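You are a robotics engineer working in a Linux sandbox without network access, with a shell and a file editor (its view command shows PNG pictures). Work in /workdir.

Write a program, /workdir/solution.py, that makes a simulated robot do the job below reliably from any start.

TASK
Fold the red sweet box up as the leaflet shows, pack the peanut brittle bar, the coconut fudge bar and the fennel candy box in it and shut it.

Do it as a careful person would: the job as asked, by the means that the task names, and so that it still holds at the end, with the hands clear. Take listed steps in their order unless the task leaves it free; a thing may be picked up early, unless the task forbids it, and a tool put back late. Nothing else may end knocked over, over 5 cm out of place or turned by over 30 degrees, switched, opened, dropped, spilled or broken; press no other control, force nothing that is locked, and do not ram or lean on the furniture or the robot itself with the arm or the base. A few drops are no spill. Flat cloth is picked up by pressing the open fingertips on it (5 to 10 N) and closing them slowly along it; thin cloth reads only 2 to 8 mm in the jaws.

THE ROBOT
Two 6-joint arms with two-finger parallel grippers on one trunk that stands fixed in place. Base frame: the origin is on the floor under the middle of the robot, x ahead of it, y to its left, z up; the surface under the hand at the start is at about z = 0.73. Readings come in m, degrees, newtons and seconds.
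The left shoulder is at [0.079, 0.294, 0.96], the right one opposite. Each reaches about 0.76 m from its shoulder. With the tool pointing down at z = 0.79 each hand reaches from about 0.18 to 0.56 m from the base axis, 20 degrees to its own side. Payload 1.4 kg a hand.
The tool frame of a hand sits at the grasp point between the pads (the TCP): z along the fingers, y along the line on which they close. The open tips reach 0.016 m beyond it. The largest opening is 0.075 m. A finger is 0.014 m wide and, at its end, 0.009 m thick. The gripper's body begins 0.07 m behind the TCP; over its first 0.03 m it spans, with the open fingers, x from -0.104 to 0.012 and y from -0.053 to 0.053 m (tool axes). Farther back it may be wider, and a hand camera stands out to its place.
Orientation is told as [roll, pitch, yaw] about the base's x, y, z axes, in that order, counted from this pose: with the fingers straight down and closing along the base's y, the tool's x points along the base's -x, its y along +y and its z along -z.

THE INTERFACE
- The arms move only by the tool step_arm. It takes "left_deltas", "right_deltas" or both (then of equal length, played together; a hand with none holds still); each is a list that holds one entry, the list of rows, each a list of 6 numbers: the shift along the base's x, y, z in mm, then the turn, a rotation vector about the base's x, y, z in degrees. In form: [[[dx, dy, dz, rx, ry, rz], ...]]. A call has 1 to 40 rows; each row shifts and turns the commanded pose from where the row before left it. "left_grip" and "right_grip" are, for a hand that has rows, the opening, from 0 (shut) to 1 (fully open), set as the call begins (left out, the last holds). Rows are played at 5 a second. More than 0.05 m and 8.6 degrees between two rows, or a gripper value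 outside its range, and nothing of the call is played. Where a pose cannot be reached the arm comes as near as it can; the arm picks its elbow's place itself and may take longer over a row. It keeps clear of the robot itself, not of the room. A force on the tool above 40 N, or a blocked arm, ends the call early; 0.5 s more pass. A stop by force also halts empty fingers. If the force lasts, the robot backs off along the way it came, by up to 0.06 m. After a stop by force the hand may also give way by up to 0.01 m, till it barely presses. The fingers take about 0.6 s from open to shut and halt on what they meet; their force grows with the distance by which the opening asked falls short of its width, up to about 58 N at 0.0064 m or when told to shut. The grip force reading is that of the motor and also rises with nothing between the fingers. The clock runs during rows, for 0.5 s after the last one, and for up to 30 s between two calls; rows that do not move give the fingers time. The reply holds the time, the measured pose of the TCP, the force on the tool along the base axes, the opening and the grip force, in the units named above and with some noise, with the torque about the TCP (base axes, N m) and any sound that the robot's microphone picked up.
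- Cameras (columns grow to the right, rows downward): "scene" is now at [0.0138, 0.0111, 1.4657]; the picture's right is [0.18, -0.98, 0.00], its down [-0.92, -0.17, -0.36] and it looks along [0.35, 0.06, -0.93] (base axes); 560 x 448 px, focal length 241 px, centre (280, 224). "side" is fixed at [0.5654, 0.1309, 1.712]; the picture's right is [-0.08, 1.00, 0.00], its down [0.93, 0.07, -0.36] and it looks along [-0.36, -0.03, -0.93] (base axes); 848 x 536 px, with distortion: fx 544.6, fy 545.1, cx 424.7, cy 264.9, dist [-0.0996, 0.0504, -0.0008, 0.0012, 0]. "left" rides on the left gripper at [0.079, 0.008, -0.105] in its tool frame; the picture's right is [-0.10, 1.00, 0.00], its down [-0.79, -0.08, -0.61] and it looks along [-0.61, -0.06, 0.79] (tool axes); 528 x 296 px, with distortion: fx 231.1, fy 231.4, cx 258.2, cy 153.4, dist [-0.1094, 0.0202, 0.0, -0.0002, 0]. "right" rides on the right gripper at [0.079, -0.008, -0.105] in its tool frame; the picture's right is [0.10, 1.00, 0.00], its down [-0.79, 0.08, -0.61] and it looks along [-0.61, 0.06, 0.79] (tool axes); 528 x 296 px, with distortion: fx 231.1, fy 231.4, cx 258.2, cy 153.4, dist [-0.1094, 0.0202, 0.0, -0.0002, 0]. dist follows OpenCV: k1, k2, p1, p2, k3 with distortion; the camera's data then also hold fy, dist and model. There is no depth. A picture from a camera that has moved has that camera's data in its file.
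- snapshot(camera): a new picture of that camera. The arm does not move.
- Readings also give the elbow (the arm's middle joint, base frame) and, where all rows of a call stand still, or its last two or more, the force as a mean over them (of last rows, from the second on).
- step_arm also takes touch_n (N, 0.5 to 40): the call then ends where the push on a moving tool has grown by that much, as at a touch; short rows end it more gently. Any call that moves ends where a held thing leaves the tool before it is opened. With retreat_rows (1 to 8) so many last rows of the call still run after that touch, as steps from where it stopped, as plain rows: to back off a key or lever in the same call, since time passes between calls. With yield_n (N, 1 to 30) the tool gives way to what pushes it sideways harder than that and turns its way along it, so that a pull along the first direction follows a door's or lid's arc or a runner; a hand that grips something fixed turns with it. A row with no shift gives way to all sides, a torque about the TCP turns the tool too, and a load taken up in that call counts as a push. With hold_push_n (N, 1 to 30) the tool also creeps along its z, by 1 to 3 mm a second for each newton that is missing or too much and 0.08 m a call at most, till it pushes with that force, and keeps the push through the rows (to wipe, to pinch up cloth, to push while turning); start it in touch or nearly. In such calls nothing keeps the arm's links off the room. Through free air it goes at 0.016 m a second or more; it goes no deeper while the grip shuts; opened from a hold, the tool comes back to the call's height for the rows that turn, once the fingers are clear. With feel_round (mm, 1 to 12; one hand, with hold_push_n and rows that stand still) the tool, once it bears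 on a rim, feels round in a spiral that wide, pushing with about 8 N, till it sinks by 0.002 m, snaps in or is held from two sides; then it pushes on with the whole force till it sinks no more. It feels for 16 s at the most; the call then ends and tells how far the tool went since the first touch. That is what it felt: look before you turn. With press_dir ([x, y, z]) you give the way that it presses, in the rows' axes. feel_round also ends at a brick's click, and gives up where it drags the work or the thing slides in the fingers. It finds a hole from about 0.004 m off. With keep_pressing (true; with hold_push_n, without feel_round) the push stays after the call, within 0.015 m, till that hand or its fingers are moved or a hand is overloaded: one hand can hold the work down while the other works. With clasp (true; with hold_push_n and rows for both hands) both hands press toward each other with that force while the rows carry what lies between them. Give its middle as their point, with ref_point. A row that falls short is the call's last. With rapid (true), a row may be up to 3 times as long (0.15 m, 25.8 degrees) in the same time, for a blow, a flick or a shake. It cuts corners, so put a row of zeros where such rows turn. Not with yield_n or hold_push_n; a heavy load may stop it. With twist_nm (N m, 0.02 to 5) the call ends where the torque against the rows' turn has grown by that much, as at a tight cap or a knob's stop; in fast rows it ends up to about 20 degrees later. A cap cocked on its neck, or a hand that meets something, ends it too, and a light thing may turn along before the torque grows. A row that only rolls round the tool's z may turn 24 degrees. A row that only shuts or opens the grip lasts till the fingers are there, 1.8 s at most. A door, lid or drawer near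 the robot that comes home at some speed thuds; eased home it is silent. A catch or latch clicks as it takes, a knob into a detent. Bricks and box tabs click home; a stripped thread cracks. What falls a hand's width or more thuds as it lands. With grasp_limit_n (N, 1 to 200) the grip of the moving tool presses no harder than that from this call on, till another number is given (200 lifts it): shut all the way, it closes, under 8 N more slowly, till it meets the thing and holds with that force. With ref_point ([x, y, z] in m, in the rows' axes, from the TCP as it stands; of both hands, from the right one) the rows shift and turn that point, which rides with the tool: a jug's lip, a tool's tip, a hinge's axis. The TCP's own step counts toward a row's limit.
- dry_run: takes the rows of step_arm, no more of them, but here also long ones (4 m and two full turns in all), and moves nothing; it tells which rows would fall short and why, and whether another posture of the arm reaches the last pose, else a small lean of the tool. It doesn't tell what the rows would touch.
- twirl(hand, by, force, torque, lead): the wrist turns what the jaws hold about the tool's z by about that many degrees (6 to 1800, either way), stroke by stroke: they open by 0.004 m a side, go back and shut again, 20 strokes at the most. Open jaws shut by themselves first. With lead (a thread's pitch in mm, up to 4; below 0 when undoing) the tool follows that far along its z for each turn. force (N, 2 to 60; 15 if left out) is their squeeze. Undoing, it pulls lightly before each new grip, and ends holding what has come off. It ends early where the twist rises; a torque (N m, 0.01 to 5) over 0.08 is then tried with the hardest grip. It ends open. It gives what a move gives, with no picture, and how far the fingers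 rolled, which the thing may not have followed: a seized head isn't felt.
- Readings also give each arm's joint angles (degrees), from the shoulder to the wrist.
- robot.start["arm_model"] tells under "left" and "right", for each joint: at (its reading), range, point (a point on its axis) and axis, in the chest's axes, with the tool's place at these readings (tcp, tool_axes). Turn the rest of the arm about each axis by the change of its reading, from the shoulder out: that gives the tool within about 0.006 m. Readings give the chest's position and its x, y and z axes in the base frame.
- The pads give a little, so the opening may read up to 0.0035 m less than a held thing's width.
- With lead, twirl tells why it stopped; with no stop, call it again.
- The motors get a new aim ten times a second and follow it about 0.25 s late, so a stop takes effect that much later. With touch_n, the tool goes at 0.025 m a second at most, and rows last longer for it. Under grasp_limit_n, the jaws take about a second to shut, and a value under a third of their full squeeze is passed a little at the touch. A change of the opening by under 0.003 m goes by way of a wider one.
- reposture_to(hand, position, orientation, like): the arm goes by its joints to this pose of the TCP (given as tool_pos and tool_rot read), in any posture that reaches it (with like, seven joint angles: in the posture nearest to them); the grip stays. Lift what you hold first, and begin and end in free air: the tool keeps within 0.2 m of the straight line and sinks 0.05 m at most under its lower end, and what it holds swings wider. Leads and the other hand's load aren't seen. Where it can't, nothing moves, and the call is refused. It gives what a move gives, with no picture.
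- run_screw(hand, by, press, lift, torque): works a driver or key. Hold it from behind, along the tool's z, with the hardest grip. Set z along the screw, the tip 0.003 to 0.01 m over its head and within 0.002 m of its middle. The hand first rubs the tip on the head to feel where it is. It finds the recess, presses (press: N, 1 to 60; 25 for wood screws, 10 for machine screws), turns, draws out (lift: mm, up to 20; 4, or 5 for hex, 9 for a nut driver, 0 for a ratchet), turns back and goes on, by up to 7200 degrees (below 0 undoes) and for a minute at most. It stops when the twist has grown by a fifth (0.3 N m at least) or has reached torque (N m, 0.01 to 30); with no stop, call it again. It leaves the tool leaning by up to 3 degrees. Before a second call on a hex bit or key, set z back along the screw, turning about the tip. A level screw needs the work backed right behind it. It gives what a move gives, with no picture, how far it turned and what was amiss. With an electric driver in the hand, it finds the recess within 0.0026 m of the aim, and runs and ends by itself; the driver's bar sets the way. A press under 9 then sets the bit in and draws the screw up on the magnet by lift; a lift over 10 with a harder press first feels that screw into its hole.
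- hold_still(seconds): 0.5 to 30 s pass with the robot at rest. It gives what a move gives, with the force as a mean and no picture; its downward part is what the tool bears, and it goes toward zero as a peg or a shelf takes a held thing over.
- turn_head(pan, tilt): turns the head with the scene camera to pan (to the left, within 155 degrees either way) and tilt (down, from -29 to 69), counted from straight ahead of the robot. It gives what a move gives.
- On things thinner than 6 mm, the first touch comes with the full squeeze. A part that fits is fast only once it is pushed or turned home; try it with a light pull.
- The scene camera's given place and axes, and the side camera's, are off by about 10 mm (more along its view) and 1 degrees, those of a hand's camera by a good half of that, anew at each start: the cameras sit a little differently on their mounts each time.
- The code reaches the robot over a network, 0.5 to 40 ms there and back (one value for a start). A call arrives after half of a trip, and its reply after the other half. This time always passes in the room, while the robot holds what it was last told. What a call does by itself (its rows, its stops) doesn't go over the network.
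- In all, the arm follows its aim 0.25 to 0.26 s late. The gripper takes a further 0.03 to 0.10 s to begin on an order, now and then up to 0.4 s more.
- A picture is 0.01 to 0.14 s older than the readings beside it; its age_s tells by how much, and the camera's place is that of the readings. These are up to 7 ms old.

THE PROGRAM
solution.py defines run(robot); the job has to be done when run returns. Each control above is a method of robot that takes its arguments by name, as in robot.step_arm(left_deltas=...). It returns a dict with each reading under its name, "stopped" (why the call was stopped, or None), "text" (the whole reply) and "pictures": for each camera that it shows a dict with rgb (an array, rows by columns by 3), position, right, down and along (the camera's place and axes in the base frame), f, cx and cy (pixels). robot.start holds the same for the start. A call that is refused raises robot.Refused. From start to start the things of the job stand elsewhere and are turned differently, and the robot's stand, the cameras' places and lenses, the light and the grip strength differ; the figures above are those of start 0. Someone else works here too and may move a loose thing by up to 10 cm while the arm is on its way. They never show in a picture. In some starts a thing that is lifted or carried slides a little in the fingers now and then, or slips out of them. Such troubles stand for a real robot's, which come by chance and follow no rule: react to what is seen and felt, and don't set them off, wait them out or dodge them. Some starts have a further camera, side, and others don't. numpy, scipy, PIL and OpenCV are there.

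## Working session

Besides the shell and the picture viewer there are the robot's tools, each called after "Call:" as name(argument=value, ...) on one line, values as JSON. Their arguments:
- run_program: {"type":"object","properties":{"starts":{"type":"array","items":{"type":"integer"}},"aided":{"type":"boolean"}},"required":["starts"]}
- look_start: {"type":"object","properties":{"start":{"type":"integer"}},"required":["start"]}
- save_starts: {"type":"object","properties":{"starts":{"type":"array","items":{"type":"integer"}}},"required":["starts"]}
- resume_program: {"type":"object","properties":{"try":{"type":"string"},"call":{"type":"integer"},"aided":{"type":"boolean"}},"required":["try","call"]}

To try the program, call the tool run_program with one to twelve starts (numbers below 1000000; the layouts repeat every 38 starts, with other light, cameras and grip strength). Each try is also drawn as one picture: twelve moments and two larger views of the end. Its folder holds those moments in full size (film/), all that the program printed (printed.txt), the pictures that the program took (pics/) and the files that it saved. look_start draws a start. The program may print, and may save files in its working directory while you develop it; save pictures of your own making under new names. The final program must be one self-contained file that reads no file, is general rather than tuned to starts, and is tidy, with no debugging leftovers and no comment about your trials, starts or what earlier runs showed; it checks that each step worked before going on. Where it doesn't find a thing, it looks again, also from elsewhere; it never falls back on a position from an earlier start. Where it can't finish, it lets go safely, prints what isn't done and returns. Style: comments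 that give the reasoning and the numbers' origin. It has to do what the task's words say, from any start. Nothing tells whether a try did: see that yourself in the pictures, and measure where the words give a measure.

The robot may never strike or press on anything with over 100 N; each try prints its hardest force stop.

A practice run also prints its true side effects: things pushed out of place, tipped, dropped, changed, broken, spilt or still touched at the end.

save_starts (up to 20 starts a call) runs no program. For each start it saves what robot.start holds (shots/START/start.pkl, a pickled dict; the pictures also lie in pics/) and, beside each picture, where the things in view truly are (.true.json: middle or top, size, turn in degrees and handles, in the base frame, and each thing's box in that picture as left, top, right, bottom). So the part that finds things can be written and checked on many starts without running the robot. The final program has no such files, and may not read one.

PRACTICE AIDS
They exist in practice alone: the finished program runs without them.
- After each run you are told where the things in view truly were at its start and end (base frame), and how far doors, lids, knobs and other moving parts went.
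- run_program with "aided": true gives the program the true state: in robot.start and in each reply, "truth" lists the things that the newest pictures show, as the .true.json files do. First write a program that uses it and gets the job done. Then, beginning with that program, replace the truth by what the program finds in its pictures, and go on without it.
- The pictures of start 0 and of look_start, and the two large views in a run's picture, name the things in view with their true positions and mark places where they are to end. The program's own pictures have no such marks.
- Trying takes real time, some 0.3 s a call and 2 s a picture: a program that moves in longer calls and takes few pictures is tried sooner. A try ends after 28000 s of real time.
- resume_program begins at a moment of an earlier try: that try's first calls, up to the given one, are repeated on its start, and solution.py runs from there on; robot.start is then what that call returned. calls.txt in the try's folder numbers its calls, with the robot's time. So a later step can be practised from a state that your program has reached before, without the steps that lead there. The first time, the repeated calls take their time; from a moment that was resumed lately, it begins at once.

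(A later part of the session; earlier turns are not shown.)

```bash
cd /workdir; cat src/10_geometry.py src/20_blank.py src/30_arm.py
```

```text
"""Fold the red sweet box (a roll-end tray with a tuck lid), pack the three sweets in it and shut it.

Lengths are in mm, angles in degrees, forces in N. The world frame is the robot's base frame with z = 0 on the
table. Poses are 4 x 4 matrices, and most functions take whole arrays of them.

The box frame has its origin in the middle of the box's floor, y toward the lid and x toward the right side wall.
The box is symmetric, so every move is written for the right hand and the right side; the left hand plays it mirrored.
"""
from functools import partial

import cv2
import numpy as np
from scipy.ndimage import distance_transform_edt, map_coordinates
from scipy.optimize import least_squares
from scipy.spatial import cKDTree
from scipy.spatial.transform import Rotation

DEG = np.pi / 180
TABLE = 730                 # height of the table in the base frame
RIGHT, LEFT = 1, -1
EYE = np.eye(4)
X, Y, Z = np.eye(3)


class Trouble(Exception):
    """A step did not go as planned: the hands let go, and the program looks again before it goes on."""


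class Blocked(Trouble):
    """A move was given up before it began."""


# ---------------------------------------------------------------------------------------------------- geometry

def sin(a):
    return np.sin(a * DEG)


def cos(a):
    return np.cos(a * DEG)


def atan2(y, x):
    return np.arctan2(y, x) / DEG


def wrap(a):
    return (a + 180) % 360 - 180


def norm(v):
    return np.linalg.norm(v, axis=-1)


def unit(v):
    return v / np.maximum(norm(v), 1e-9)[..., None]


def dot(a, b):
    return (a * b).sum(-1)


def vector(*parts):
    return np.stack(np.broadcast_arrays(*parts), -1).astype(float)


def twist(axis, point=(0, 0, 0)):
    """Generator of the turns about a line."""
    matrix = np.zeros((4, 4))
    matrix[:3, :3] = np.cross(np.eye(3), axis)
    matrix[:3, 3] = -matrix[:3, :3] @ point
    return matrix


def screw(generator, angle):
    angle = np.asarray(angle)[..., None, None]
    return EYE + sin(angle) * generator + (1 - cos(angle)) * (generator @ generator)


TWISTS = [twist(axis) for axis in (X, Y, Z)]


def rx(angle):
    return screw(TWISTS[0], angle)


def ry(angle):
    return screw(TWISTS[1], angle)


def rz(angle):
    return screw(TWISTS[2], angle)


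def shift(offset):
    pose = np.tile(EYE, np.shape(offset)[:-1] + (1, 1))
    pose[..., :3, 3] = offset
    return pose


def frame(x, y, z, origin=(0, 0, 0)):
    pose = shift(origin + 0. * z)
    pose[..., :3, :3] = np.stack([x, y, z], -1)
    return pose


def nudge(step):
    """Pose from a shift and a rotation vector (six numbers)."""
    pose = shift(step[..., :3])
    turns = Rotation.from_rotvec(step[..., 3:].reshape(-1, 3), degrees=True)
    pose[..., :3, :3] = turns.as_matrix().reshape(pose[..., :3, :3].shape)
    return pose


def difference(a, b):
    """The shift and the rotation vector that lead from pose b to pose a."""
    turn = a[..., :3, :3] @ np.swapaxes(b[..., :3, :3], -1, -2)
    turn = Rotation.from_matrix(turn.reshape(-1, 3, 3)).as_rotvec(degrees=True).reshape(turn.shape[:-1])
    return np.concatenate([a[..., :3, 3] - b[..., :3, 3], turn], -1)


def between(a, b, t):
    """Poses on the straight way from a to b."""
    part = nudge(np.multiply.outer(t, difference(b, a)))
    part[..., :3, :3] = part[..., :3, :3] @ a[:3, :3]
    part[..., :3, 3] += a[:3, 3]
    return part


inv = np.linalg.inv


def put(pose, points):
    """Points (one, or rows of them) carried by a pose or by an array of poses."""
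    if np.ndim(points) == 1:
        return pose[..., :3, :3] @ points + pose[..., :3, 3]
    return points @ np.swapaxes(pose[..., :3, :3], -1, -2) + pose[..., None, :3, 3]


def lying(x, y, yaw):
    """Pose of a thing on the table."""
    return shift(vector(x, y, 0)) @ rz(yaw)


def place_of(pose):
    return vector(pose[..., 0, 3], pose[..., 1, 3], atan2(pose[..., 1, 0], pose[..., 0, 0]))


class Grid:
    """Square cells over a rectangle; arrays over it are indexed by x, then y."""

    def __init__(self, low, high, cell):
        self.low, self.cell = np.array(low, float), cell
        xs, ys = (np.arange(a, b, cell) for a, b in zip(low, high))
        self.points = vector(xs[:, None], ys, 0)
        self.shape = np.array(self.points.shape[:2])

    def index(self, points):
        return (points[..., :2] - self.low) / self.cell

    def read(self, values, points):
        i = np.clip(np.rint(self.index(points)).astype(int), 0, self.shape - 1)
        return values[i[..., 0], i[..., 1]]

    def fill(self, *outlines):
        mask = np.zeros(self.shape, np.uint8)
        for outline in outlines:
            cv2.fillPoly(mask, [np.rint(16 * self.index(outline)[:, ::-1]).astype(np.int32)], 1, shift=4)
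        return mask > 0

    def distance(self, mask):
        """Distance from the marked cells; negative among them."""
        return self.cell * (distance_transform_edt(~mask) - distance_transform_edt(mask)).astype(np.float32)


# ---------------------------------------------------------------------------------------------------- the box

CARD = 3                    # thickness; the creases turn about the card's middle


def mirrored(outline):
    return [(-x, y) for x, y in outline[::-1]]


def whole(half):
    return half + mirrored(half)


# The flat blank, measured in rectified pictures. For each panel: its parent, a point of its crease, the direction
# from the crease to its free end, and its outline (counterclockwise). Angles are 0 when flat, positive folded in.
EAR = [(89.9, 62.8), (142, 62.8), (145.3, 65.5), (145.3, 106), (123, 119.5), (89.9, 122.5)]
PANELS = {
    'base': (None, (0, 0), X, whole([(93.3, -59), (93.3, 59)])),
    'front': ('base', (0, -59), -Y, whole([(0, -113.5), (7.4, -116.6), (10.5, -124), (89.9, -123.5), (89.9, -59)])),
    'back': ('base', (0, 59), Y, whole([(89.9, 59), (89.9, 123.8)])),
    'lid': ('back', (0, 123.8), Y, whole([(82, 123.8), (82, 238.5)])),
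    'flap': ('lid', (0, 238.5), Y, whole([(78.3, 238.5), (78.3, 279), (75.8, 288), (69, 294.8), (60, 297.3)])),
}
SIDE_PANELS = {
    'front ear': ('front', (89.9, 0), X, [(x, -y) for x, y in EAR[::-1]]),
    'back ear': ('back', (89.9, 0), X, EAR),
    'outer': ('base', (93.3, 0), X, [(93.3, -60.3), (158.3, -60.3), (158.3, 60.3), (93.3, 60.3)]),
    'top': ('outer', (158.3, 0), X, [(158.3, -56), (165.1, -56), (165.1, 56), (158.3, 56)]),
    'inner': ('top', (165.1, 0), X, [(165.1, -56), (228.5, -54), (228.5, 54), (165.1, 56)]),
    'wing': ('lid', (82, 0), X, [(82, 126.5), (95, 129.5), (108, 137.5), (124, 153.5), (138.5, 175),
                                 (138.5, 212.5), (82, 232)]),
}


def on_side(name, side):
    return 'left ' + name if side == LEFT and name in SIDE_PANELS else name


PANELS |= SIDE_PANELS
PANELS |= {on_side(name, LEFT): (on_side(parent, LEFT), (-x, y), -out, mirrored(outline))
           for name, (parent, (x, y), out, outline) in SIDE_PANELS.items()}
NAMES = list(PANELS)
PARENTS = [NAMES.index(parent or 'base') for parent, _, _, _ in PANELS.values()]
OUTLINES = [vector(*np.transpose(outline), CARD / 2) for _, _, _, outline in PANELS.values()]
CREASES = np.array([twist(np.cross(out, Z), (*point, CARD / 2)) for _, point, out, _ in PANELS.values()])
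RIDES_ON = np.eye(len(NAMES), dtype=bool)           # [i, j]: panel i moves when crease j turns
for child, parent in enumerate(PARENTS):
    RIDES_ON[child] |= RIDES_ON[parent]

SHEET = Grid((-290, -185), (290, 360), 1)
OUTSIDE = [SHEET.distance(SHEET.fill(outline)) for outline in OUTLINES]      # in-plane distance from each panel
MIDDLE = np.array([0, 59, 0.])                      # the flat blank's centre of area


def frames(angles):
    """For each panel, the pose that takes it from the flat blank to its folded place in the box frame."""
    poses = screw(CREASES, [angles.get(name, 0) for name in NAMES])
    for child, parent in enumerate(PARENTS):
        poses[child] = poses[parent] @ poses[child]
    return poses


def panel(name, angles):
    return frames(angles)[NAMES.index(name)]


def corners(angles):
    return np.vstack([put(pose, outline) for pose, outline in zip(frames(angles), OUTLINES)])


def card_distance(points, angles):
    """Distance from points in the box frame to the nearest panel."""
    nearest = np.inf
    for pose, outside in zip(inv(frames(angles)), OUTSIDE):
        flat = put(pose, points)
        nearest = np.minimum(nearest, np.hypot(np.maximum(SHEET.read(outside, flat), 0), flat[..., 2] - CARD / 2))
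    return nearest - CARD / 2


def edge_samples(spacing):
    """Points along all panel outlines, with their outward normals and their panels' numbers."""
    rows = []
    for number, outline in enumerate(OUTLINES):
        for a, b in zip(outline, np.roll(outline, -1, 0)):
            count = int(norm(b - a) / spacing)
            rows += [(*(a + (b - a) * (i + .5) / count), *np.cross(unit(b - a), Z), number) for i in range(count)]
    rows = np.array(rows)
    return rows[:, :3], rows[:, 3:6], rows[:, 6].astype(int)


# ---------------------------------------------------------------------------------------------------- the arms

# The joints are soft. These figures, per joint from the shoulder out, were fitted to the hand cameras' true places.
FRICTION = np.array([.27, .85, .6, .5, .42, .45])       # how far a moving joint trails its command
SAG = np.array([.03, -.1, .35, -.2, 0, .03])            # where it rests, counted from its command
SOFTNESS = 1 / DEG / np.array([72, 65, 80, 12, 12.5, 12.5])     # degrees for each N m of outer load
FLEX = np.array([0, .05, .01, .48, .86, .71])           # unread bending, degrees for each N m of the arm's weight
GIVE = np.array([.06, .07, .06, .07, .11, .1])          # unread share of the lag behind the command
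MASSES = np.array([0, 1.4, 1, .5, .4, .6])              # kg, the link after each joint

# What differs from start to start, with its mean and spread: the six joints' zeros, the shift and turn of the
# shoulder, and the shift and turn of the tool.
ERROR_MEAN = np.array([0, 0, .3, 0, 0, 0, 0, 0, 0, 0, -.85, 0, 1.65, 0, 0, 0, 0, 0])
ERROR_SPREAD = np.array([.3, .4, .4, 3, 2, 3, 12, 4, 4, .2, .3, .2, .5, .5, .5, .3, .3, .3])


class Arm:
    """Where an arm truly is, and which commands put it where it should be."""

    def __init__(self, side, start):
        self.side, self.name = side, 'right' if side == RIGHT else 'left'
        model = start['arm_model'][self.name]
        self.live = [0, 1, 3, 4, 5, 6]                  # the third of the seven listed joints is a dummy
        chest = Z * (1000 * start['chest position'][2] - TABLE)
        self.axes = unit(np.array(model['axis'], float)[self.live])
        self.pivots = 1000 * np.array(model['point'])[self.live] + chest
        self.twists = np.array([twist(axis, point) for axis, point in zip(self.axes, self.pivots)])
        self.zero = np.array(model['at'])[self.live]
        self.low, self.high = np.array(model['range'], float)[self.live].T
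        left, _, right = np.linalg.svd(np.array(model['tool_axes']))
        self.tool = frame(*(left @ right), 1000 * np.array(model['tcp']) + chest)
        self.errors = ERROR_MEAN.copy()
        self.read(start)
        self.reset()

    def read(self, reply):
        roll, pitch, yaw = reply[self.name + '_tool_rot']
        position = 1000 * np.array(reply[self.name + '_tool_pos']) - TABLE * Z
        self.reported = shift(position) @ rz(yaw) @ ry(pitch) @ rx(roll) @ ry(180)
        # The joints are told to 0.1 degree only, so they are trimmed to fit the finer tool position.
        joints = np.array(reply[self.name + '_joint angles'])[self.live]
        pose, axes, points = self.forward(joints)
        lever = np.cross(axes, pose[:3, 3] - points) * DEG
        self.joints = joints + lever @ np.linalg.solve(lever.T @ lever + 12 * np.eye(3), position - pose[:3, 3])
        self.width = 1000 * reply[self.name + '_gripper_width']

    def reset(self):
        """After a stop the robot takes the measured pose as its command."""
        self.command, self.commanded = self.reported, self.joints
        self.planned, self.lead = self.joints, np.zeros(6)
        self.aim = self.pose()
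        self.force, self.point = np.zeros(3), np.zeros(3)

    def forward(self, joints):
        """The ideal arm's tool pose, joint axes and a point on each axis."""
        links = screw(self.twists, joints - self.zero)
        for i in range(1, 6):
            links[..., i, :, :] = links[..., i - 1, :, :] @ links[..., i, :, :]
        axes = dot(links[..., :3, :3], self.axes[:, None])
        points = dot(links[..., :3, :3], self.pivots[:, None]) + links[..., :3, 3]
        return links[..., 5, :, :] @ self.tool, axes, points

    def true(self, joints, lag=0, errors=None):
        """Like forward, with the arm's errors and its bending under its own weight."""
        errors = self.errors if errors is None else errors
        pose, axes, points = self.forward(joints)
        centres = (points + points[..., [0, 2, 3, 4, 4, 5], :]) / 2
        centres[..., 4, :], centres[..., 5, :] = points[..., 5, :], put(pose, -100 * Z)
        outward = np.triu(np.ones((6, 6))) * MASSES
        weight = -9.81e-3 * np.cross(axes, outward @ centres - outward.sum(1)[:, None] * points)[..., 2]
        lag = lag + np.zeros(6)
        play = .2 * np.tanh(lag / .17) * (np.arange(6) == 0)        # backlash of the first joint
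        pose, axes, points = self.forward(joints + errors[..., :6] + FLEX * weight + GIVE * lag + play)
        shoulder = shift(self.pivots[0]) @ nudge(errors[..., 6:12]) @ shift(-self.pivots[0])
        return shoulder @ pose @ nudge(errors[..., 12:]), axes, points

    def pose(self):
        return self.true(self.joints, self.joints - self.commanded)[0]

    def inverse(self, pose):
        """Joint readings for tool poses in closed form, good to a degree or so. The lengths are the arm model's."""
        x, y, z = np.moveaxis(pose[..., :3, :3], -1, 0)
        wrist = put(pose, np.array([-44, 0, -166.3])) - self.errors[6:9] - (*self.pivots[0, :2], self.pivots[1, 2])
        bearing = atan2(wrist[..., 1], wrist[..., 0])
        out, across = vector(cos(bearing), sin(bearing), 0), vector(-sin(bearing), cos(bearing), 0)
        pitch = atan2(dot(z, out), z[..., 2]) % 360
        ahead = cos(pitch)[..., None] * out - sin(pitch)[..., None] * Z
        u, v = norm(wrist[..., :2]) - 20 - 74 * sin(pitch), wrist[..., 2] - 74 * cos(pitch)
        upper, fore, crook = 264, np.hypot(60, 245), atan2(60, 245)
        stretch = (u * u + v * v - upper ** 2 - fore ** 2) / (2 * upper * fore)
        bend = np.arccos(np.clip(stretch, -1, 1)) / DEG
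        shoulder = atan2(u, v) - atan2(fore * sin(bend), upper + fore * cos(bend))
        elbow = bend + crook
        joints = vector(self.side * bearing, shoulder, elbow - 200 * np.maximum(stretch - 1, 0),
                        pitch - shoulder - elbow, np.arccos(np.clip(self.side * dot(z, across), -1, 1)) / DEG,
                        self.side * atan2(-dot(ahead, y), dot(ahead, x)))
        return joints - self.errors[:6]

    def margin(self, joints):
        """Degrees to the nearest joint limit; an elbow under 25 degrees counts as stretched out."""
        return np.minimum(np.minimum(joints - self.low, self.high - joints).min(-1), joints[..., 2] - 25)

    def solve(self, poses, lag=0, joints=None):
        """Joint readings at which the tool truly has these poses, and by how much each pose is missed."""
        joints = self.inverse(poses) if joints is None else joints
        weights = np.array([1, 1, 1, 3.5, 3.5, 3.5])                # a degree counts as 3.5 mm
        for _ in range(10):
            joints = np.clip(joints, self.low + .6, self.high - .6)
            pose, axes, points = self.true(joints, lag)
            miss = difference(poses, pose) * weights
            if np.abs(miss).max() < .05:
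                break
            effect = np.concatenate([np.cross(axes, pose[..., None, :3, 3] - points) * DEG, axes], -1) * weights
            normal = effect @ np.swapaxes(effect, -1, -2) + .003 * np.eye(6)
            joints = joints + np.clip(np.linalg.solve(normal, effect @ miss[..., None])[..., 0], -15, 15)
        return np.clip(joints, self.low + .6, self.high - .6), norm(miss)

    def torques(self, joints, force, point):
        """N m at each joint for a force at a point of the tool."""
        pose, axes, points = self.forward(joints)
        return np.cross(axes, put(pose, point)[..., None, :] - points) @ force / 1000

    def rows(self, poses, force, point):
        """Rows for step_arm that take the tool through the poses while its push changes to the given force.

        Each joint is commanded ahead by its friction, in the direction in which it moves, and by its share of the
        force: that is all that makes the soft arm arrive within a millimetre, or press with a known force.
        """
        joints, miss = self.solve(poses, -self.lead)
        if miss.max() > 20:
            raise Trouble(f'the {self.name} arm cannot reach')
        share = np.linspace(0, 1, len(poses) + 1)[1:, None]
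        load = SOFTNESS * ((1 - share) * self.torques(joints, self.force, self.point)
                           + share * self.torques(joints, force, point))
        joints = self.solve(poses, -self.lead - load, joints)[0]
        pressing = self.force.any()
        last = self.planned if pressing else self.joints
        leads = [self.lead if pressing else self.commanded - self.joints + SAG]
        for change in np.diff(np.vstack([last, joints]), axis=0):
            leads.append(np.clip(leads[-1] + 4 * change, -FRICTION, FRICTION))
        joints = self.solve(poses, -np.array(leads[1:]) - load, joints)[0]
        commanded = np.clip(joints + leads[1:] + load - SAG, self.low + .6, self.high - .6)
        commands = np.concatenate([[self.command], self.forward(commanded)[0]])
        self.command, self.commanded, self.planned, self.lead = commands[-1], commanded[-1], joints[-1], leads[-1]
        self.aim, self.force, self.point = poses[-1], force, point
        rows = difference(commands[1:], commands[:-1])
        parts = 1 + np.maximum(norm(rows[:, :3]) / 49, norm(rows[:, 3:]) / 8.5).astype(int)     # a row's limits
        return np.repeat(rows / parts[:, None], parts, 0)
```

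```bash
cd /workdir; cat src/40_hand.py; 
```

```text
# ---------------------------------------------------------------------------------------------------- the hands

TIP = np.array([0, 0, 16.])         # middle of the fingertips, in the tool frame
DOWN = frame(-Y, -X, -Z)            # in the box frame: fingers down, closing along x, the camera toward the front
FLIP = np.diag([1., -1, 1, 1])      # keeps a mirrored tool frame right-handed
OPEN = 75


def finger_points(spacing):
    """Points on the finger at +y when the jaws are shut: a blunt tip, and a gusset that grows toward the tool's -x."""
    zs, backs, thicknesses = np.transpose([(-55, -65, 19), (-40, -52, 19), (-26, -41, 13), (-13, -30, 9),
                                           (0, -19, 9), (8, -11, 9), (16, -5, 9)])
    return np.array([(x, y, z) for z in np.arange(16, -56, -spacing)
                     for back in [np.interp(z, zs, backs)] for x in np.linspace(back, 6, 2 + int((6 - back) / spacing / 2))
                     for y in (0, np.interp(z, zs, thicknesses))])


def block(low, high, spacing):
    """Points on the surface of a cuboid."""
    axes = [np.linspace(a, b, 2 + int((b - a) / spacing)) for a, b in zip(low, high)]
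    points = vector(*np.meshgrid(*axes)).reshape(-1, 3)
    return points[((points == low) | (points == high)).any(1)]


FINGER = finger_points(9)
BODY = block((-104, -53, -100), (12, 53, -70), 22)
WRIST = block((-80, -36, -190), (-10, 36, -125), 40)
CAMERA = put(shift(vector(79, 0, -105)) @ ry(-37.6), block((-21, -21, -25), (21, 21, 0), 30))
BALLS = np.array([(-45, 0, -85, 58), (-45, 0, -125, 52), (-44, 0, -166, 52), (75, 0, -115, 28),
                  (0, 0, 5, 12), (-25, 0, -40, 35)], float)         # the hand in rough: centres and radii


def hand_parts(width):
    finger = FINGER + Y * width / 2
    return [finger, finger * (1, -1, 1), BODY, WRIST, CAMERA]


def tilted(lean, pitch, yaw=0):
    """Tool axes in the box frame: its body leans toward +x and pitches to the front; at yaw 90 the camera is at +x."""
    return ry(lean) @ rx(pitch) @ rz(yaw) @ DOWN


def at(place, turn, point=TIP):
    """The pose with these axes that has a point of the tool at the place."""
    return shift(np.asarray(place, float)) @ turn @ shift(-np.asarray(point, float))


def moved(pose, offset):
    return shift(np.asarray(offset, float)) @ pose


def backed(pose, distance):
    return pose @ shift(-distance * Z)


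def ramp(a, b, count):
    """Evenly spaced values after a, up to b."""
    return np.linspace(a, b, count + 1)[1:]


class Hand(Arm):
    """go and travel take world poses; move and approach take poses in the box frame, mirrored for the left hand."""

    def __init__(self, job, side):
        super().__init__(side, job.robot.start)
        self.job, self.mirror = job, np.diag([side, 1., 1, 1])
        self.flip = EYE if side == RIGHT else FLIP
        self.mount = inv(self.reported) @ camera_pose(job.robot.start['pictures'][self.name])
        self.load = np.zeros((0, 3))                # points of a sweet in the jaws
        self.holding = False                        # whether it holds the box for the other hand

    @property
    def other(self):
        return self.job.hands[-self.side]

    @property
    def angles(self):
        """The box's fold angles as this hand sees them: its own side is the right one."""
        swap = {on_side(name, a): on_side(name, a * self.side) for name in SIDE_PANELS for a in (RIGHT, LEFT)}
        return {name: self.job.angles[swap.get(name, name)] for name in NAMES}

    def expect(self, angles):
        self.job.expect({on_side(name, self.side): angle for name, angle in angles.items()})

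    def world(self, poses, box=None):
        return (self.job.box if box is None else box) @ self.mirror @ poses @ self.flip

    def local(self, poses):
        return self.mirror @ inv(self.job.box) @ poses @ self.flip

    def here(self):
        return self.local(self.pose())

    def there(self):
        return self.local(self.aim)

    def go(self, *poses, grip=None, squeeze=200, force=None, point=TIP, step=30, turn=7, wait=0):
        """Move in straight lines through the poses, by at most step mm and turn degrees a row.

        force is what the given point of the tool presses with at the end; a plain number presses down.
        """
        way, last = [], self.aim
        for pose in np.concatenate([np.reshape(part, (-1, 4, 4)) for part in poses or [last]]):
            change = difference(pose, last)
            way += list(between(last, pose, ramp(0, 1, 1 + int(max(norm(change[:3]) / step, norm(change[3:]) / turn)))))
            last = pose
        if force is None:
            force, point = self.force, self.point
        force = -force * Z if np.isscalar(force) else force
        way += [last] * (int(norm(force - self.force) / 4) - len(way))      # a quicker rise trips the force stop
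        extras = {} if grip is None else {self.name + '_grip': min(grip / OPEN, 1), 'grasp_limit_n': squeeze}
        rows = np.vstack([self.rows(np.array(way), force, np.asarray(point, float)), np.zeros((wait, 6))])
        for first in range(0, len(rows), 40):
            reply = self.job.call('step_arm', **{self.name + '_deltas': [rows[first:first + 40].tolist()]}, **extras)
            if any('out of reach' in key for key in reply):
                self.reset()
                raise Trouble(f'the {self.name} hand fell short')
            if reply['stopped']:
                # Card that slides off a fingertip stops a call too. That is harmless, but both arms go slack.
                holder = self.other.aim, self.other.force, self.other.point
                self.reset()
                self.other.reset()
                if 'left the tool' not in reply['stopped']:
                    raise Trouble(reply['stopped'])
                if self.other.holding:
                    self.other.go(holder[0], force=holder[1], point=holder[2])
                nearest = norm(difference(np.array(way), self.aim) * (1, 1, 1, 3, 3, 3)).argmin()
                return self.go(way[nearest:], grip=grip, squeeze=squeeze, force=force, point=point, step=step, wait=wait)
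        return reply

    def move(self, *poses, force=None, point=TIP, **options):
        if force is not None and not np.isscalar(force):
            force = (self.job.box @ self.mirror)[:3, :3] @ force
        return self.go(*map(self.world, poses), force=force, point=put(self.flip, np.asarray(point, float)), **options)

    def insist(self, point, direction, most=8):
        """Push harder along a direction of the box frame until the point has got to its aim. Returns the push."""
        way = (self.job.box @ self.mirror)[:3, :3] @ direction
        point = put(self.flip, np.asarray(point, float))
        for _ in range(3):
            short = (put(self.aim, point) - put(self.pose(), point)) @ way
            softness = 1000 * DEG * SOFTNESS @ self.torques(self.joints, way, point) ** 2       # mm for each N
            force = self.force + way * short / softness
            if abs(short) < 2.5 or norm(force) > most:
                break
            self.go(force=force, point=point)
        return self.force @ way

    # ---- keeping clear

    def links(self, joints):
        """Points along the arm's middle line, from the elbow to the wrist."""
        pose, _, points = self.forward(joints)
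        nodes = np.stack([points[..., 2, :], points[..., 3, :], put(pose, BALLS[2, :3])], -2)
        return np.array([np.interp((0, .25, .5, .75, 1, 1.5, 2), range(3), row) for row in np.eye(3)]).T @ nodes

    def points(self, poses, width):
        return put(poses, np.vstack([*hand_parts(width), self.load]))

    def bulk(self):
        """The hand and the forearm where they are now, as convex sets of points."""
        links, cube = self.links(self.joints), block((-45,) * 3, (45,) * 3, 99)
        return ([put(self.pose(), part) for part in hand_parts(self.width)]
                + [np.vstack([a + cube, b + cube]) for a, b in zip(links, links[1:])])

    def elbow_room(self, poses):
        """Distance of the hand from the room's things and from where the robot refuses to go, as dry runs map it."""
        centres, radii = put(poses, BALLS[:, :3]), BALLS[:, 3]
        beyond = np.maximum((-1000, -420, 95) - centres, centres - (165, 420, 170))
        beam = norm(np.maximum(beyond, 0)) + np.minimum(beyond.max(-1), 0)
        shoulder = norm(centres - (*self.pivots[0, :2], 220)) - 60
        mast = norm(centres[..., :2]) - 15
        return (np.min([beam, shoulder, mast, self.job.room.clearance(centres)], 0) - radii).min(-1)

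    def ease(self, poses):
        """How comfortably the hand has each pose: degrees to a joint's limit, or half the mm to an obstacle."""
        return np.minimum(self.margin(self.inverse(poses)), self.elbow_room(poses) / 2)

    def clearances(self, joints, width):
        """Distances from the table, the card, the other hand, the room and the other arm, and what is wanted of each."""
        poses = self.true(joints)[0]
        points = self.points(poses, width)
        other = self.other
        hand = cKDTree(other.points(other.pose(), other.width)).query(points, distance_upper_bound=60)[0]
        # The robot itself stops an arm whose middle line comes within 160 mm of the other's.
        arm = cKDTree(other.links(other.joints)).query(self.links(joints))[0] - 160
        found = vector(points[..., 2].min(-1), self.job.card_distance(points).min(-1), np.minimum(hand.min(-1), 60),
                       self.elbow_room(poses), arm.min(-1))
        return found, np.array([45, 22, 30, 15, 12])

    def travel(self, pose, grip=None):
        """Go to a pose through free air, by the joints; where the direct way is not clear, round by sampled points."""
        goal, miss = self.solve(pose)
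        if miss > 10:
            raise Blocked(f'the {self.name} arm cannot reach')
        width, ends = self.width if grip is None else grip, np.array([self.planned, goal])
        at_ends, wanted = self.clearances(ends, width)
        best, options = (-np.inf, None), [ends]
        for attempt in range(12):
            for nodes in options:
                counts = 1 + (np.abs(np.diff(nodes, axis=0)).max(-1) / 4).astype(int)
                path = np.vstack([ramp(a, b, count) for a, b, count in zip(nodes, nodes[1:], counts)])
                tips = put(self.forward(np.vstack([ends[0], path]))[0], TIP)
                gone = np.cumsum(norm(np.diff(tips, axis=0)))[:, None]
                # Near its ends a way may be as tight as they are.
                needed = np.minimum(wanted, np.minimum(at_ends[0] + .25 * gone, at_ends[1] + .25 * (gone[-1] - gone)))
                score = min((self.clearances(path, width)[0] - needed).min(), -2) - len(path) / 50
                best = max(best, (score, path), key=lambda option: option[0])
            if best[0] > -4 - attempt / 2:
                if self.permitted(best[1]):
                    self.go(self.true(best[1])[0], grip=grip, force=0, step=50, turn=8.5)
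                    if np.abs(self.joints - self.commanded).max() > 4:
                        raise Trouble(f'the {self.name} arm did not arrive')
                    return
                best = -np.inf, None
            options = [np.vstack([ends[0], *self.detours(pose, 40 + 15 * attempt), goal]) for _ in range(10)]
        raise Blocked(f'the {self.name} hand finds no clear way')

    def permitted(self, path):
        """Whether the robot lets the arm pass through these joint angles."""
        commands = np.concatenate([[self.command], self.forward(path[::-1][::1 + len(path) // 40][::-1])[0]])
        rows = difference(commands[1:], commands[:-1])
        return 'fall short' not in self.job.call('dry_run', **{self.name + '_deltas': [rows.tolist()]})['text']

    def detours(self, pose, size):
        """One or two random sets of joint angles above the ends of a way."""
        rng, ends = self.job.rng, (self.aim, pose)
        if rng.random() < .4:
            ends = [self.true((self.planned + self.inverse(pose)) / 2)[0]]
        for end in ends:
            via = moved(backed(end, rng.uniform(0, size)), rng.normal(0, size / 3, 3) + Z * rng.uniform(0, size))
            yield np.clip(self.inverse(via), np.maximum(self.low + 3, (-180, -90, 25, -90, 0, -120)), self.high - 3)

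    def retreat(self):
        """Let go of whatever the fingers touch, and draw them back."""
        self.holding, self.load = False, np.zeros((0, 3))
        self.go(force=0)
        self.go(grip=max(self.width + 10, 26), wait=3)
        for back, up in ((50, 15), (25, 40), (0, 50)):
            pose = moved(backed(self.aim, back), up * Z)
            if self.ease(pose) > min(self.ease(self.aim), 2):
                return self.go(pose, step=15)

    def approach(self, pose, grip=None):
        self.travel(self.world(pose), grip)

    def upright(self, places, tilt=0, yaw=0):
        """World poses with the fingertips at the places, the camera toward the shoulder and the fingers tilted outward."""
        away = places - self.pivots[0]
        return at(places, rz(atan2(away[..., 1], away[..., 0])) @ ry(180 - tilt) @ rz(yaw))

    def park(self):
        """Get out of the other hand's way."""
        poses = self.upright(vector(*np.meshgrid([290, 250, 330], -self.side * np.array([340, 300, 260]), 215)).reshape(-1, 3))
        found, wanted = self.clearances(self.inverse(poses), OPEN)
        pose = poses[np.minimum((found - wanted).min(1), 0).argmax()]
        if norm(put(self.aim, TIP) - put(pose, TIP)) > 20:
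            self.travel(pose)

    def clear_way(self):
        if not self.other.holding:
            self.other.park()

    # ---- looking

    def snap(self):
        view = View(self, self.job.call('snapshot', camera=self.name)['pictures'][self.name])
        self.blind = view.border | shadow(self.mount, *hand_parts(OPEN)[:3])
        return view

    def snap_from(self, pose):
        """A list with the view from there, or an empty one if the hand cannot get there."""
        try:
            self.travel(pose, OPEN)
        except Blocked:
            return []
        return [self.snap()]

    def lookouts(self, points, near, far):
        """Random poses with the camera aimed at the points, their joint angles, and the share of the points in view."""
        rng, count = self.job.rng, 4000
        turns = rz(rng.uniform(0, 360, count)) @ ry(180 - 60 * np.sqrt(rng.random(count))) @ rz(rng.uniform(0, 360, count))
        # The aim lies above the picture's middle, clear of the fingers.
        aims = self.mount @ rx(rng.uniform(0, 22, count)) @ shift(np.outer(rng.uniform(near, far, count), Z))
        poses = shift((points.min(0) + points.max(0)) / 2 - (turns @ aims)[:, :3, 3]) @ turns
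        poses = poses[self.ease(poses) > 8][:300]
        joints = self.inverse(poses)
        found, wanted = self.clearances(joints, OPEN)
        poses, joints = (values[(found > wanted + 5).all(1)] for values in (poses, joints))
        return poses, joints, 1 - look_up(self.blind, project(EYE, put(inv(poses @ self.mount), points))).mean(-1)
```

```bash
cd /workdir; cat src/50_sight.py; 
```

```text
# ---------------------------------------------------------------------------------------------------- pictures

# Only the hand cameras are used: they are the ones that can be tied to the fingertips.
FOCAL, CENTRE, SIZE = 232, np.array([320, 184]), (640, 368)         # the pictures are redrawn without distortion


def camera_pose(picture):
    left, _, right = np.linalg.svd([picture['right'], picture['down'], picture['along']])
    return frame(*(left @ right), 1000 * np.array(picture['position']) - TABLE * Z)


def project(camera, points):
    local = (points - camera[:3, 3]) @ camera[:3, :3]
    return FOCAL * local[..., :2] / np.maximum(local[..., 2:], 10) + CENTRE


def look_up(image, pixels):
    return image[np.clip(pixels[..., 1] + .5, 0, SIZE[1] - 1).astype(int),
                 np.clip(pixels[..., 0] + .5, 0, SIZE[0] - 1).astype(int)]


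def blend(image, pixels):
    return cv2.remap(image, pixels.astype(np.float32), None, cv2.INTER_LINEAR, borderMode=cv2.BORDER_REPLICATE)


def disc(radius):
    return cv2.getStructuringElement(cv2.MORPH_ELLIPSE, (2 * radius + 1, 2 * radius + 1))


def grown(mask, radius):
    return (cv2.dilate if radius > 0 else cv2.erode)(mask.astype(np.uint8), disc(abs(radius))) > 0


def shadow(camera, *parts):
    """The pixels that convex sets of points cover."""
    mask = np.zeros(SIZE[::-1], np.uint8)
    for points in parts:
        points = points[(points - camera[:3, 3]) @ camera[:3, 2] > 10]
        if len(points) > 2:
            cv2.fillConvexPoly(mask, cv2.convexHull(np.rint(8 * project(camera, points)).astype(np.int32)), 1, shift=3)
    return mask > 0


class View:
    """A picture from a hand, with the state of the arms when it was taken."""

    def __init__(self, hand, picture):
        self.side, self.joints, self.lag, self.width = hand.side, hand.joints, hand.joints - hand.commanded, hand.width
        lens = np.array([[picture['f'], 0, picture['cx'] - .5], [0, picture['fy'], picture['cy'] - .5], [0, 0, 1]])
        ideal = np.array([[FOCAL, 0, CENTRE[0]], [0, FOCAL, CENTRE[1]], [0, 0, 1.]])
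        source = cv2.initUndistortRectifyMap(lens, np.array(picture['dist'], float), None, ideal, SIZE, cv2.CV_32FC2)[0]
        self.rgb = cv2.remap(picture['rgb'], source, None, cv2.INTER_CUBIC, borderMode=cv2.BORDER_REPLICATE)
        self.border = ((source < 2) | (source > np.array(picture['rgb'].shape[1::-1]) - 3)).any(-1)
        self.border[[0, -1]] = self.border[:, [0, -1]] = True
        red, green, _ = np.moveaxis(self.rgb.astype(np.float32), -1, 0)
        self.redness = red - 1.1 * green                    # about nought on the table, the fingers and white paper
        self.card = cv2.blur(red - 1.8 * green, (3, 3)) > 4         # the orange and pink wrappers are paler than this
        self.other = hand.other.bulk()
        self.settle(hand)

    def settle(self, hand):
        """Work out where the camera was and what the robot hid, from the hand's present calibration."""
        self.camera = hand.true(self.joints, self.lag)[0] @ hand.mount
        own = shadow(hand.mount, *hand_parts(self.width)[:3], hand.load)
        self.blind = self.border | grown(own, 3) | grown(shadow(self.camera, *self.other), 4)

    def sees(self, points):
        return ~look_up(self.blind, project(self.camera, points))


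def find_edges(image, camera, points, across, reach, floor):
    """How far (in pixels) along each direction the image falls off most sharply, and by what share of its level."""
    steps = np.arange(-reach - 3, reach + 3.1, .5)
    pixel = norm(points - camera[:3, 3]) / FOCAL
    profile = blend(image, project(camera, points[:, None] + across[:, None] * np.outer(pixel, steps)[..., None]))
    drop, steps = profile[:, 2:-6] - profile[:, 6:-2], steps[4:-4]
    share = drop / np.maximum(profile[:, :-8], floor)
    best = (share * np.exp(-(steps / reach) ** 2 / 2)).argmax(1)
    offset = steps[best]
    for _ in range(3):              # the edge is at the middle of the fall
        weight = np.maximum(drop, 1e-3) ** 3 * np.exp(-((steps - offset[:, None]) / 1.6) ** 4)
        offset = weight @ steps / weight.sum(1)
    return offset, share[np.arange(len(best)), best]


def robust_step(effects, misses, noise, scale, state, spread):
    """The change of a state that best explains the misses, with Cauchy weights and a prior of nought; its covariance."""
    effects, change = effects * spread, np.zeros(len(state))
    for _ in range(5):
        weights = 1 / noise ** 2 / (1 + ((misses - effects @ change) / scale) ** 2)
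        normal = effects.T @ (effects * weights[:, None]) + np.eye(len(state))
        change = np.linalg.solve(normal, effects.T @ (weights * misses) - state / spread)
    return change * spread, inv(normal) * np.outer(spread, spread)


def facing(along, sight, outward):
    """Unit vectors square to an edge and to the line of sight, on the outward side."""
    across = unit(np.cross(along, sight))
    return across * np.where(dot(across, outward) < 0, -1, 1)[:, None]


def twist_effects(points, across, centre):
    """How far a shift (mm) and a turn about the centre (degrees) move the points across their edges."""
    return np.hstack([across, np.cross(points - centre, across) * DEG])


def fit_mount(hand, views):
    """The camera's place in the tool frame, from the outlines of the open fingers. Its given place is 5 mm off."""
    outer = [(4.2, 3.3, 15), (6.4, 6.8, -14), (6, 19.1, -42)]       # ridges of the finger at +y, from its pad's plane
    inner = [(2, .1, 15.1), (-5.2, -.3, 14), (-18.7, 0, 0), (-30.4, .8, -13), (-52.2, 2.1, -38)]
    rows = []
    for side in (1, -1):
        for ridge, outward in ((outer, side), (inner, -side)):
            ridge = (np.array(ridge) + Y * OPEN / 2) * (1, side, 1)
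            for a, b in zip(ridge, ridge[1:]):
                count = int(norm(b - a) / 2.5)
                rows += [(a + (b - a) * (i + .5) / count, b - a, Y * outward) for i in range(count)]
    points, along, outward = np.swapaxes(rows, 0, 1)
    across = facing(along, hand.mount[:3, 3] - points, outward)
    dark = -cv2.GaussianBlur(np.mean([np.sqrt(view.rgb + np.float32(4)).sum(-1) for view in views], 0), (0, 0), .8)

    trials = vector(*np.mgrid[-15:16, -15:16, -18:19:3]).reshape(-1, 3) @ hand.mount[:3, :3].T
    inside, outside = (blend(dark, project(hand.mount, points + gap * across + trials[:, None])) for gap in (-.7, .7))
    state = np.r_[trials[np.sqrt(np.maximum(inside - outside, 0)).sum(1).argmax()], 0, 0, 0]
    for reach in (4, 3, 2.5):
        mount = inv(nudge(state)) @ hand.mount
        offset, fall = find_edges(dark, mount, points, across, reach, 1)
        pixel, good = norm(points - mount[:3, 3]) / FOCAL, fall > .6
        effects = twist_effects(points, across, 0) / pixel[:, None]
        state += robust_step(effects[good], offset[good], .6, .5, state, np.array([6, 6, 6, .45, .45, .45]))[0]
    return inv(nudge(state)) @ hand.mount


# ---------------------------------------------------------------------------------------------------- seeing the box

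EDGE_POINTS, EDGE_NORMALS, EDGE_PANELS = edge_samples(6)
# A cut edge shows the card's pale core, so it can be seen against other panels as well.
EDGE_IS_CUT = np.min([SHEET.read(outside, EDGE_POINTS + 2 * EDGE_NORMALS) for outside in OUTSIDE], 0) > 0


def card_hits(eye, targets, poses):
    """For each panel and ray: where the ray meets it (0 at the eye, 1 at the ray's target), or infinity."""
    start, flat = put(inv(poses), eye)[:, None], put(inv(poses), targets)
    along = (CARD / 2 - start[..., 2]) / ((flat - start)[..., 2] + 1e-9)
    spots = start + along[..., None] * (flat - start)
    inside = np.array([SHEET.read(outside, spot) < 0 for outside, spot in zip(OUTSIDE, spots)])
    return np.where(inside & (along > 0), along, np.inf)


def visible_edges(camera, poses):
    """Edge points at which the red should end in a picture, the way out of the red at each, and their panels."""
    own, eye = poses[EDGE_PANELS], camera[:3, 3]
    points = dot(own[:, :3, :3], EDGE_POINTS[:, None]) + own[:, :3, 3]
    up, outward, sight = own[:, :3, 2], dot(own[:, :3, :3], EDGE_NORMALS[:, None]), eye - points
    points = points + up * np.sign(dot(up, sight))[:, None] * CARD / 2
    across, distance = facing(np.cross(up, outward), sight, outward), norm(sight)
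    pixel = distance[:, None] / FOCAL
    within = card_hits(eye, points - 1.5 * pixel * across, poses)
    beyond = card_hits(eye, points + (1 + 2 * pixel) * across, poses)
    covered = np.isfinite(within).any(0)
    within[EDGE_PANELS, np.arange(len(points))] = np.inf
    in_front = np.minimum(within, beyond).min(0) > 1 - 5 / distance
    core_shows = EDGE_IS_CUT & (CARD * dot(outward, unit(sight)) > .8 * pixel[:, 0])
    good = covered & in_front & (np.isinf(beyond).all(0) | core_shows)
    return points[good], across[good], EDGE_PANELS[good]


def crease_effects(poses, points, across, panels):
    """How far a degree at each crease moves the points across their edges."""
    turns = poses @ CREASES @ inv(poses)
    return dot(put(turns, points), across).T * RIDES_ON[panels] * DEG


class Fit:
    """The box's pose and fold angles that best fit the edges in some views, near a guess with the given spreads."""

    def __init__(self, views, box, angles, box_spread, angle_spread=0, slack=(.8, .15), reaches=(10, 6, 4, 2.5, 2),
                 start=0):
        count = len(NAMES)
        # The state: a nudge of the box, the changes of the angles, and a small nudge for each view's own error.
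        spread = np.r_[box_spread, angle_spread + np.zeros(count), np.tile(np.repeat(slack, 3), len(views))] + 1e-4
        state = np.zeros(len(spread))
        state[6:6 + count] = start
        for reach in reaches:
            self.update(box, angles, state)
            rows = []
            for number, view in enumerate(views):
                own = slice(6 + count + 6 * number, 12 + count + 6 * number)
                poses = self.nudged(self.box, state[own]) @ frames(self.angles)
                points, across, panels = visible_edges(view.camera, poses)
                pixel = norm(points - view.camera[:3, 3]) / FOCAL
                seen = view.sees(points + 2 * pixel[:, None] * across) & view.sees(points - 2 * pixel[:, None] * across)
                if seen.any():
                    points, across, panels, pixel = points[seen], across[seen], panels[seen], pixel[seen]
                    offset, fall = find_edges(view.redness, view.camera, points, across, reach, 25)
                    effects = np.zeros((len(points), len(state)))
                    effects[:, :6] = effects[:, own] = twist_effects(points, across, self.box[:3, 3])
                    effects[:, 6:6 + count] = crease_effects(poses, points, across, panels)
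                    good = (fall > .15) & view.sees(points + (offset * pixel)[:, None] * across)
                    rows.append(np.c_[effects, offset * pixel, pixel, good])
            rows = np.vstack(rows or [np.zeros((0, len(state) + 3))])
            self.expected, rows = len(rows), rows[rows[:, -1] > 0]
            misses, pixel = rows[:, -3], rows[:, -2]
            # Neighbouring points err alike, so each counts as no better than a pixel and a millimetre.
            change, self.covariance = robust_step(rows[:, :-3], misses, pixel + 1, pixel * reach / 4, state, spread)
            state += change
            self.matched = (np.abs(misses - rows[:, :-3] @ change) < .6 * pixel + .7).sum()
        self.update(box, angles, state)
        self.share = self.matched / max(self.expected, 1)
        self.surprise = ((state / spread) ** 2).sum()
        self.doubt = dict(zip(NAMES, np.sqrt(np.diag(self.covariance)[6:])))

    @staticmethod
    def nudged(box, step):
        return moved(nudge(np.r_[0, 0, 0, step[3:]]) @ moved(box, -box[:3, 3]), box[:3, 3] + step[:3])

    def update(self, box, angles, state):
        self.box = self.nudged(box, state[:6])
        self.angles = {name: angles.get(name, 0) + change for name, change in zip(NAMES, state[6:])}


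def search_box(views, angles, place, reach, turn):
    """Rough poses, within reach and turn of a place, at which most of the card falls on red; the best first."""
    poses = frames(angles)[EDGE_PANELS]
    probes = (dot(poses[:, :3, :3], (EDGE_POINTS - 6 * EDGE_NORMALS)[:, None]) + poses[:, :3, 3])[::5]
    images = [cv2.GaussianBlur(np.where(view.card, 1., -1) * ~view.blind, (0, 0), 2) for view in views]

    def scan(centre, step, count, yaws):
        offsets = step * vector(*np.mgrid[-count:count + 1, -count:count + 1], 0).reshape(-1, 3)
        for yaw in yaws:
            points = put(lying(*centre + Z * yaw), probes) + offsets[:, None]
            scores = sum(look_up(image, project(view.camera, points)).mean(1) for view, image in zip(views, images))
            yield scores.max(), *(centre + offsets[scores.argmax()] + Z * yaw)

    rough = np.array(list(scan(place, 14, int(reach / 14), np.arange(-turn, turn + 1, 8))))
    peaks = rough[(rough[:, 0] >= np.roll(rough[:, 0], 1)) & (rough[:, 0] >= np.roll(rough[:, 0], -1))]
    fine = [max(scan(peak[1:], 3.5, 5, np.arange(-8, 9, 2))) for peak in peaks[np.argsort(-peaks[:, 0])[:4]]]
    return [lying(*place) for _, *place in sorted(fine, reverse=True)]


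# ---------------------------------------------------------------------------------------------------- table and sweets

FLOOR = Grid((-100, -800), (1000, 800), 4)
# Size and hue of the sweets, the longest first. Hue is the direction of the colour defined below.
SWEETS = {'peanut brittle bar': ((105, 42, 16), -52), 'coconut fudge bar': ((90, 44, 17), 22),
          'fennel candy box': ((70, 46, 18), -135)}


def colours(view, blur=3):
    """log(red / green) and log(blue / green): less the table's, that is free of shadows and colour casts."""
    logs = np.log(cv2.blur(view.rgb.astype(np.float32), (blur, blur)) + 2)
    return logs[..., [0, 2]] - logs[..., 1:2]


def wrapper(name, view, tint):
    """The pixels that have the colour of a sweet's wrapper. Blur makes a colour paler, but keeps its hue."""
    colour = colours(view) - tint
    hue = wrap(atan2(colour[..., 1], colour[..., 0]) - SWEETS[name][1])
    return (np.abs(hue) < 32) & (norm(colour) > .2) & ~grown(view.card, 3) & ~view.blind


def on_floor(views, images, height=0):
    """The mean of the images over the views that see each cell of the table."""
    total, count = 0, 1e-3
    for view, image in zip(views, images):
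        pixels = project(view.camera, FLOOR.points + Z * height)
        seen = ~look_up(view.blind, pixels) & (norm(FLOOR.points - view.camera[:3, 3]) < 700)
        total, count = total + seen * look_up(image, pixels), count + seen
    return total / count


def peaks_of(values, blur, count):
    """Places of the highest hills in a map of the table."""
    values = cv2.GaussianBlur(values, (0, 0), blur / FLOOR.cell)
    tops = (values == cv2.dilate(values, disc(5))) & (values > .3 * values.max())
    return FLOOR.points[tops][np.argsort(-values[tops])[:count]]


def footprint(name, margin=0):
    length, width, _ = SWEETS[name][0]
    return vector([-1, 1, 1, -1], [-1, -1, 1, 1], 0) * (length / 2 + margin, width / 2 + margin, 0)


def solid(name):
    return np.vstack([footprint(name), footprint(name) + Z * SWEETS[name][0][2]])


def sweet_distance(name, pose, points):
    size = np.array(SWEETS[name][0])
    return norm(np.maximum(np.abs(put(inv(pose), points) - Z * size / 2) - size / 2, 0))


def find_sweet(name, views, tints, base=0):
    """Where a sweet may lie, base mm over the table: pairs of a doubt in mm and a pose, the best first.

    The wrapper's colour runs round the label, so the hull of a patch of that colour is the sweet's silhouette.
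    """
    (length, width, height), found = SWEETS[name][0], []
    ways = vector(cos(np.arange(0, 360, 10)), sin(np.arange(0, 360, 10))).T
    for view in views:
        eye, patches = view.camera[:3, 3], grown(grown(wrapper(name, view, tints[view.side]), 3), -3)
        for outline in cv2.findContours(patches.astype(np.uint8), cv2.RETR_EXTERNAL, cv2.CHAIN_APPROX_SIMPLE)[0]:
            hull = cv2.convexHull(outline)[:, 0]
            rays = unit(np.c_[(hull - CENTRE) / FOCAL, np.ones(len(hull))]) @ view.camera[:3, :3].T
            if rays[:, 2].max() > -.3:                      # too slanting a sight
                continue
            spots = eye + rays * (base + height / 2 - eye[2]) / rays[:, 2:]
            centre, sides, yaw = cv2.minAreaRect(spots[:, :2].astype(np.float32))
            if not .6 < sides[0] * sides[1] / length / width < 3.5:
                continue
            pixel, extents = norm(spots.mean(0) - eye) / FOCAL, (hull @ ways).max(0)

            def misses(place):
                seen = project(view.camera, put(lying(*place), solid(name)) + base * Z)
                return pixel * ((seen @ ways).max(0) - extents)

            fit = min((least_squares(misses, (*centre, yaw + turn), loss='soft_l1', max_nfev=15) for turn in (0, 90)),
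                      key=lambda fit: fit.cost)
            if np.abs(fit.fun).mean() < 2 + pixel:
                found.append((np.abs(fit.fun).mean() + 2 * pixel, moved(lying(*fit.x), base * Z)))
    return sorted(found, key=lambda option: option[0])


class Room:
    """Where the table is, and how far it is from there to anything that stands on it or behind it."""

    def __init__(self):
        self.free = 450 - norm(FLOOR.points)            # until it has been seen: nothing tall stands this near
        self.table = self.free

    def survey(self, views, tints, outlines):
        """The outlines are those of the job's own things, which hide free table."""
        bare = [norm(colours(view, 5) - tints[view.side]) < .07 for view in views]
        known = FLOOR.fill(*outlines)
        table = grown(grown((on_floor(views, bare) > .3) | grown(known, 3), 1), -3)
        pieces = cv2.connectedComponents(table.astype(np.uint8))[1]
        table = grown(pieces == np.bincount(pieces[known & table]).argmax(), 2)
        # Between the robot and the table's near edge there is nothing to hit.
        behind_edge = np.any([FLOOR.read(table, FLOOR.points * share) for share in np.linspace(.2, 1, 60)], 0)
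        self.table = -FLOOR.distance(table)
        self.free = -FLOOR.distance(table | (~behind_edge & (norm(FLOOR.points) < 450)))

    def clearance(self, points):
        """The leaflet leans back, so there is more room higher up."""
        shrink = 1 - .4 * points[..., 2] / np.maximum(norm(points[..., :2]), 200)
        return FLOOR.read(self.free, points * shrink[..., None])
```

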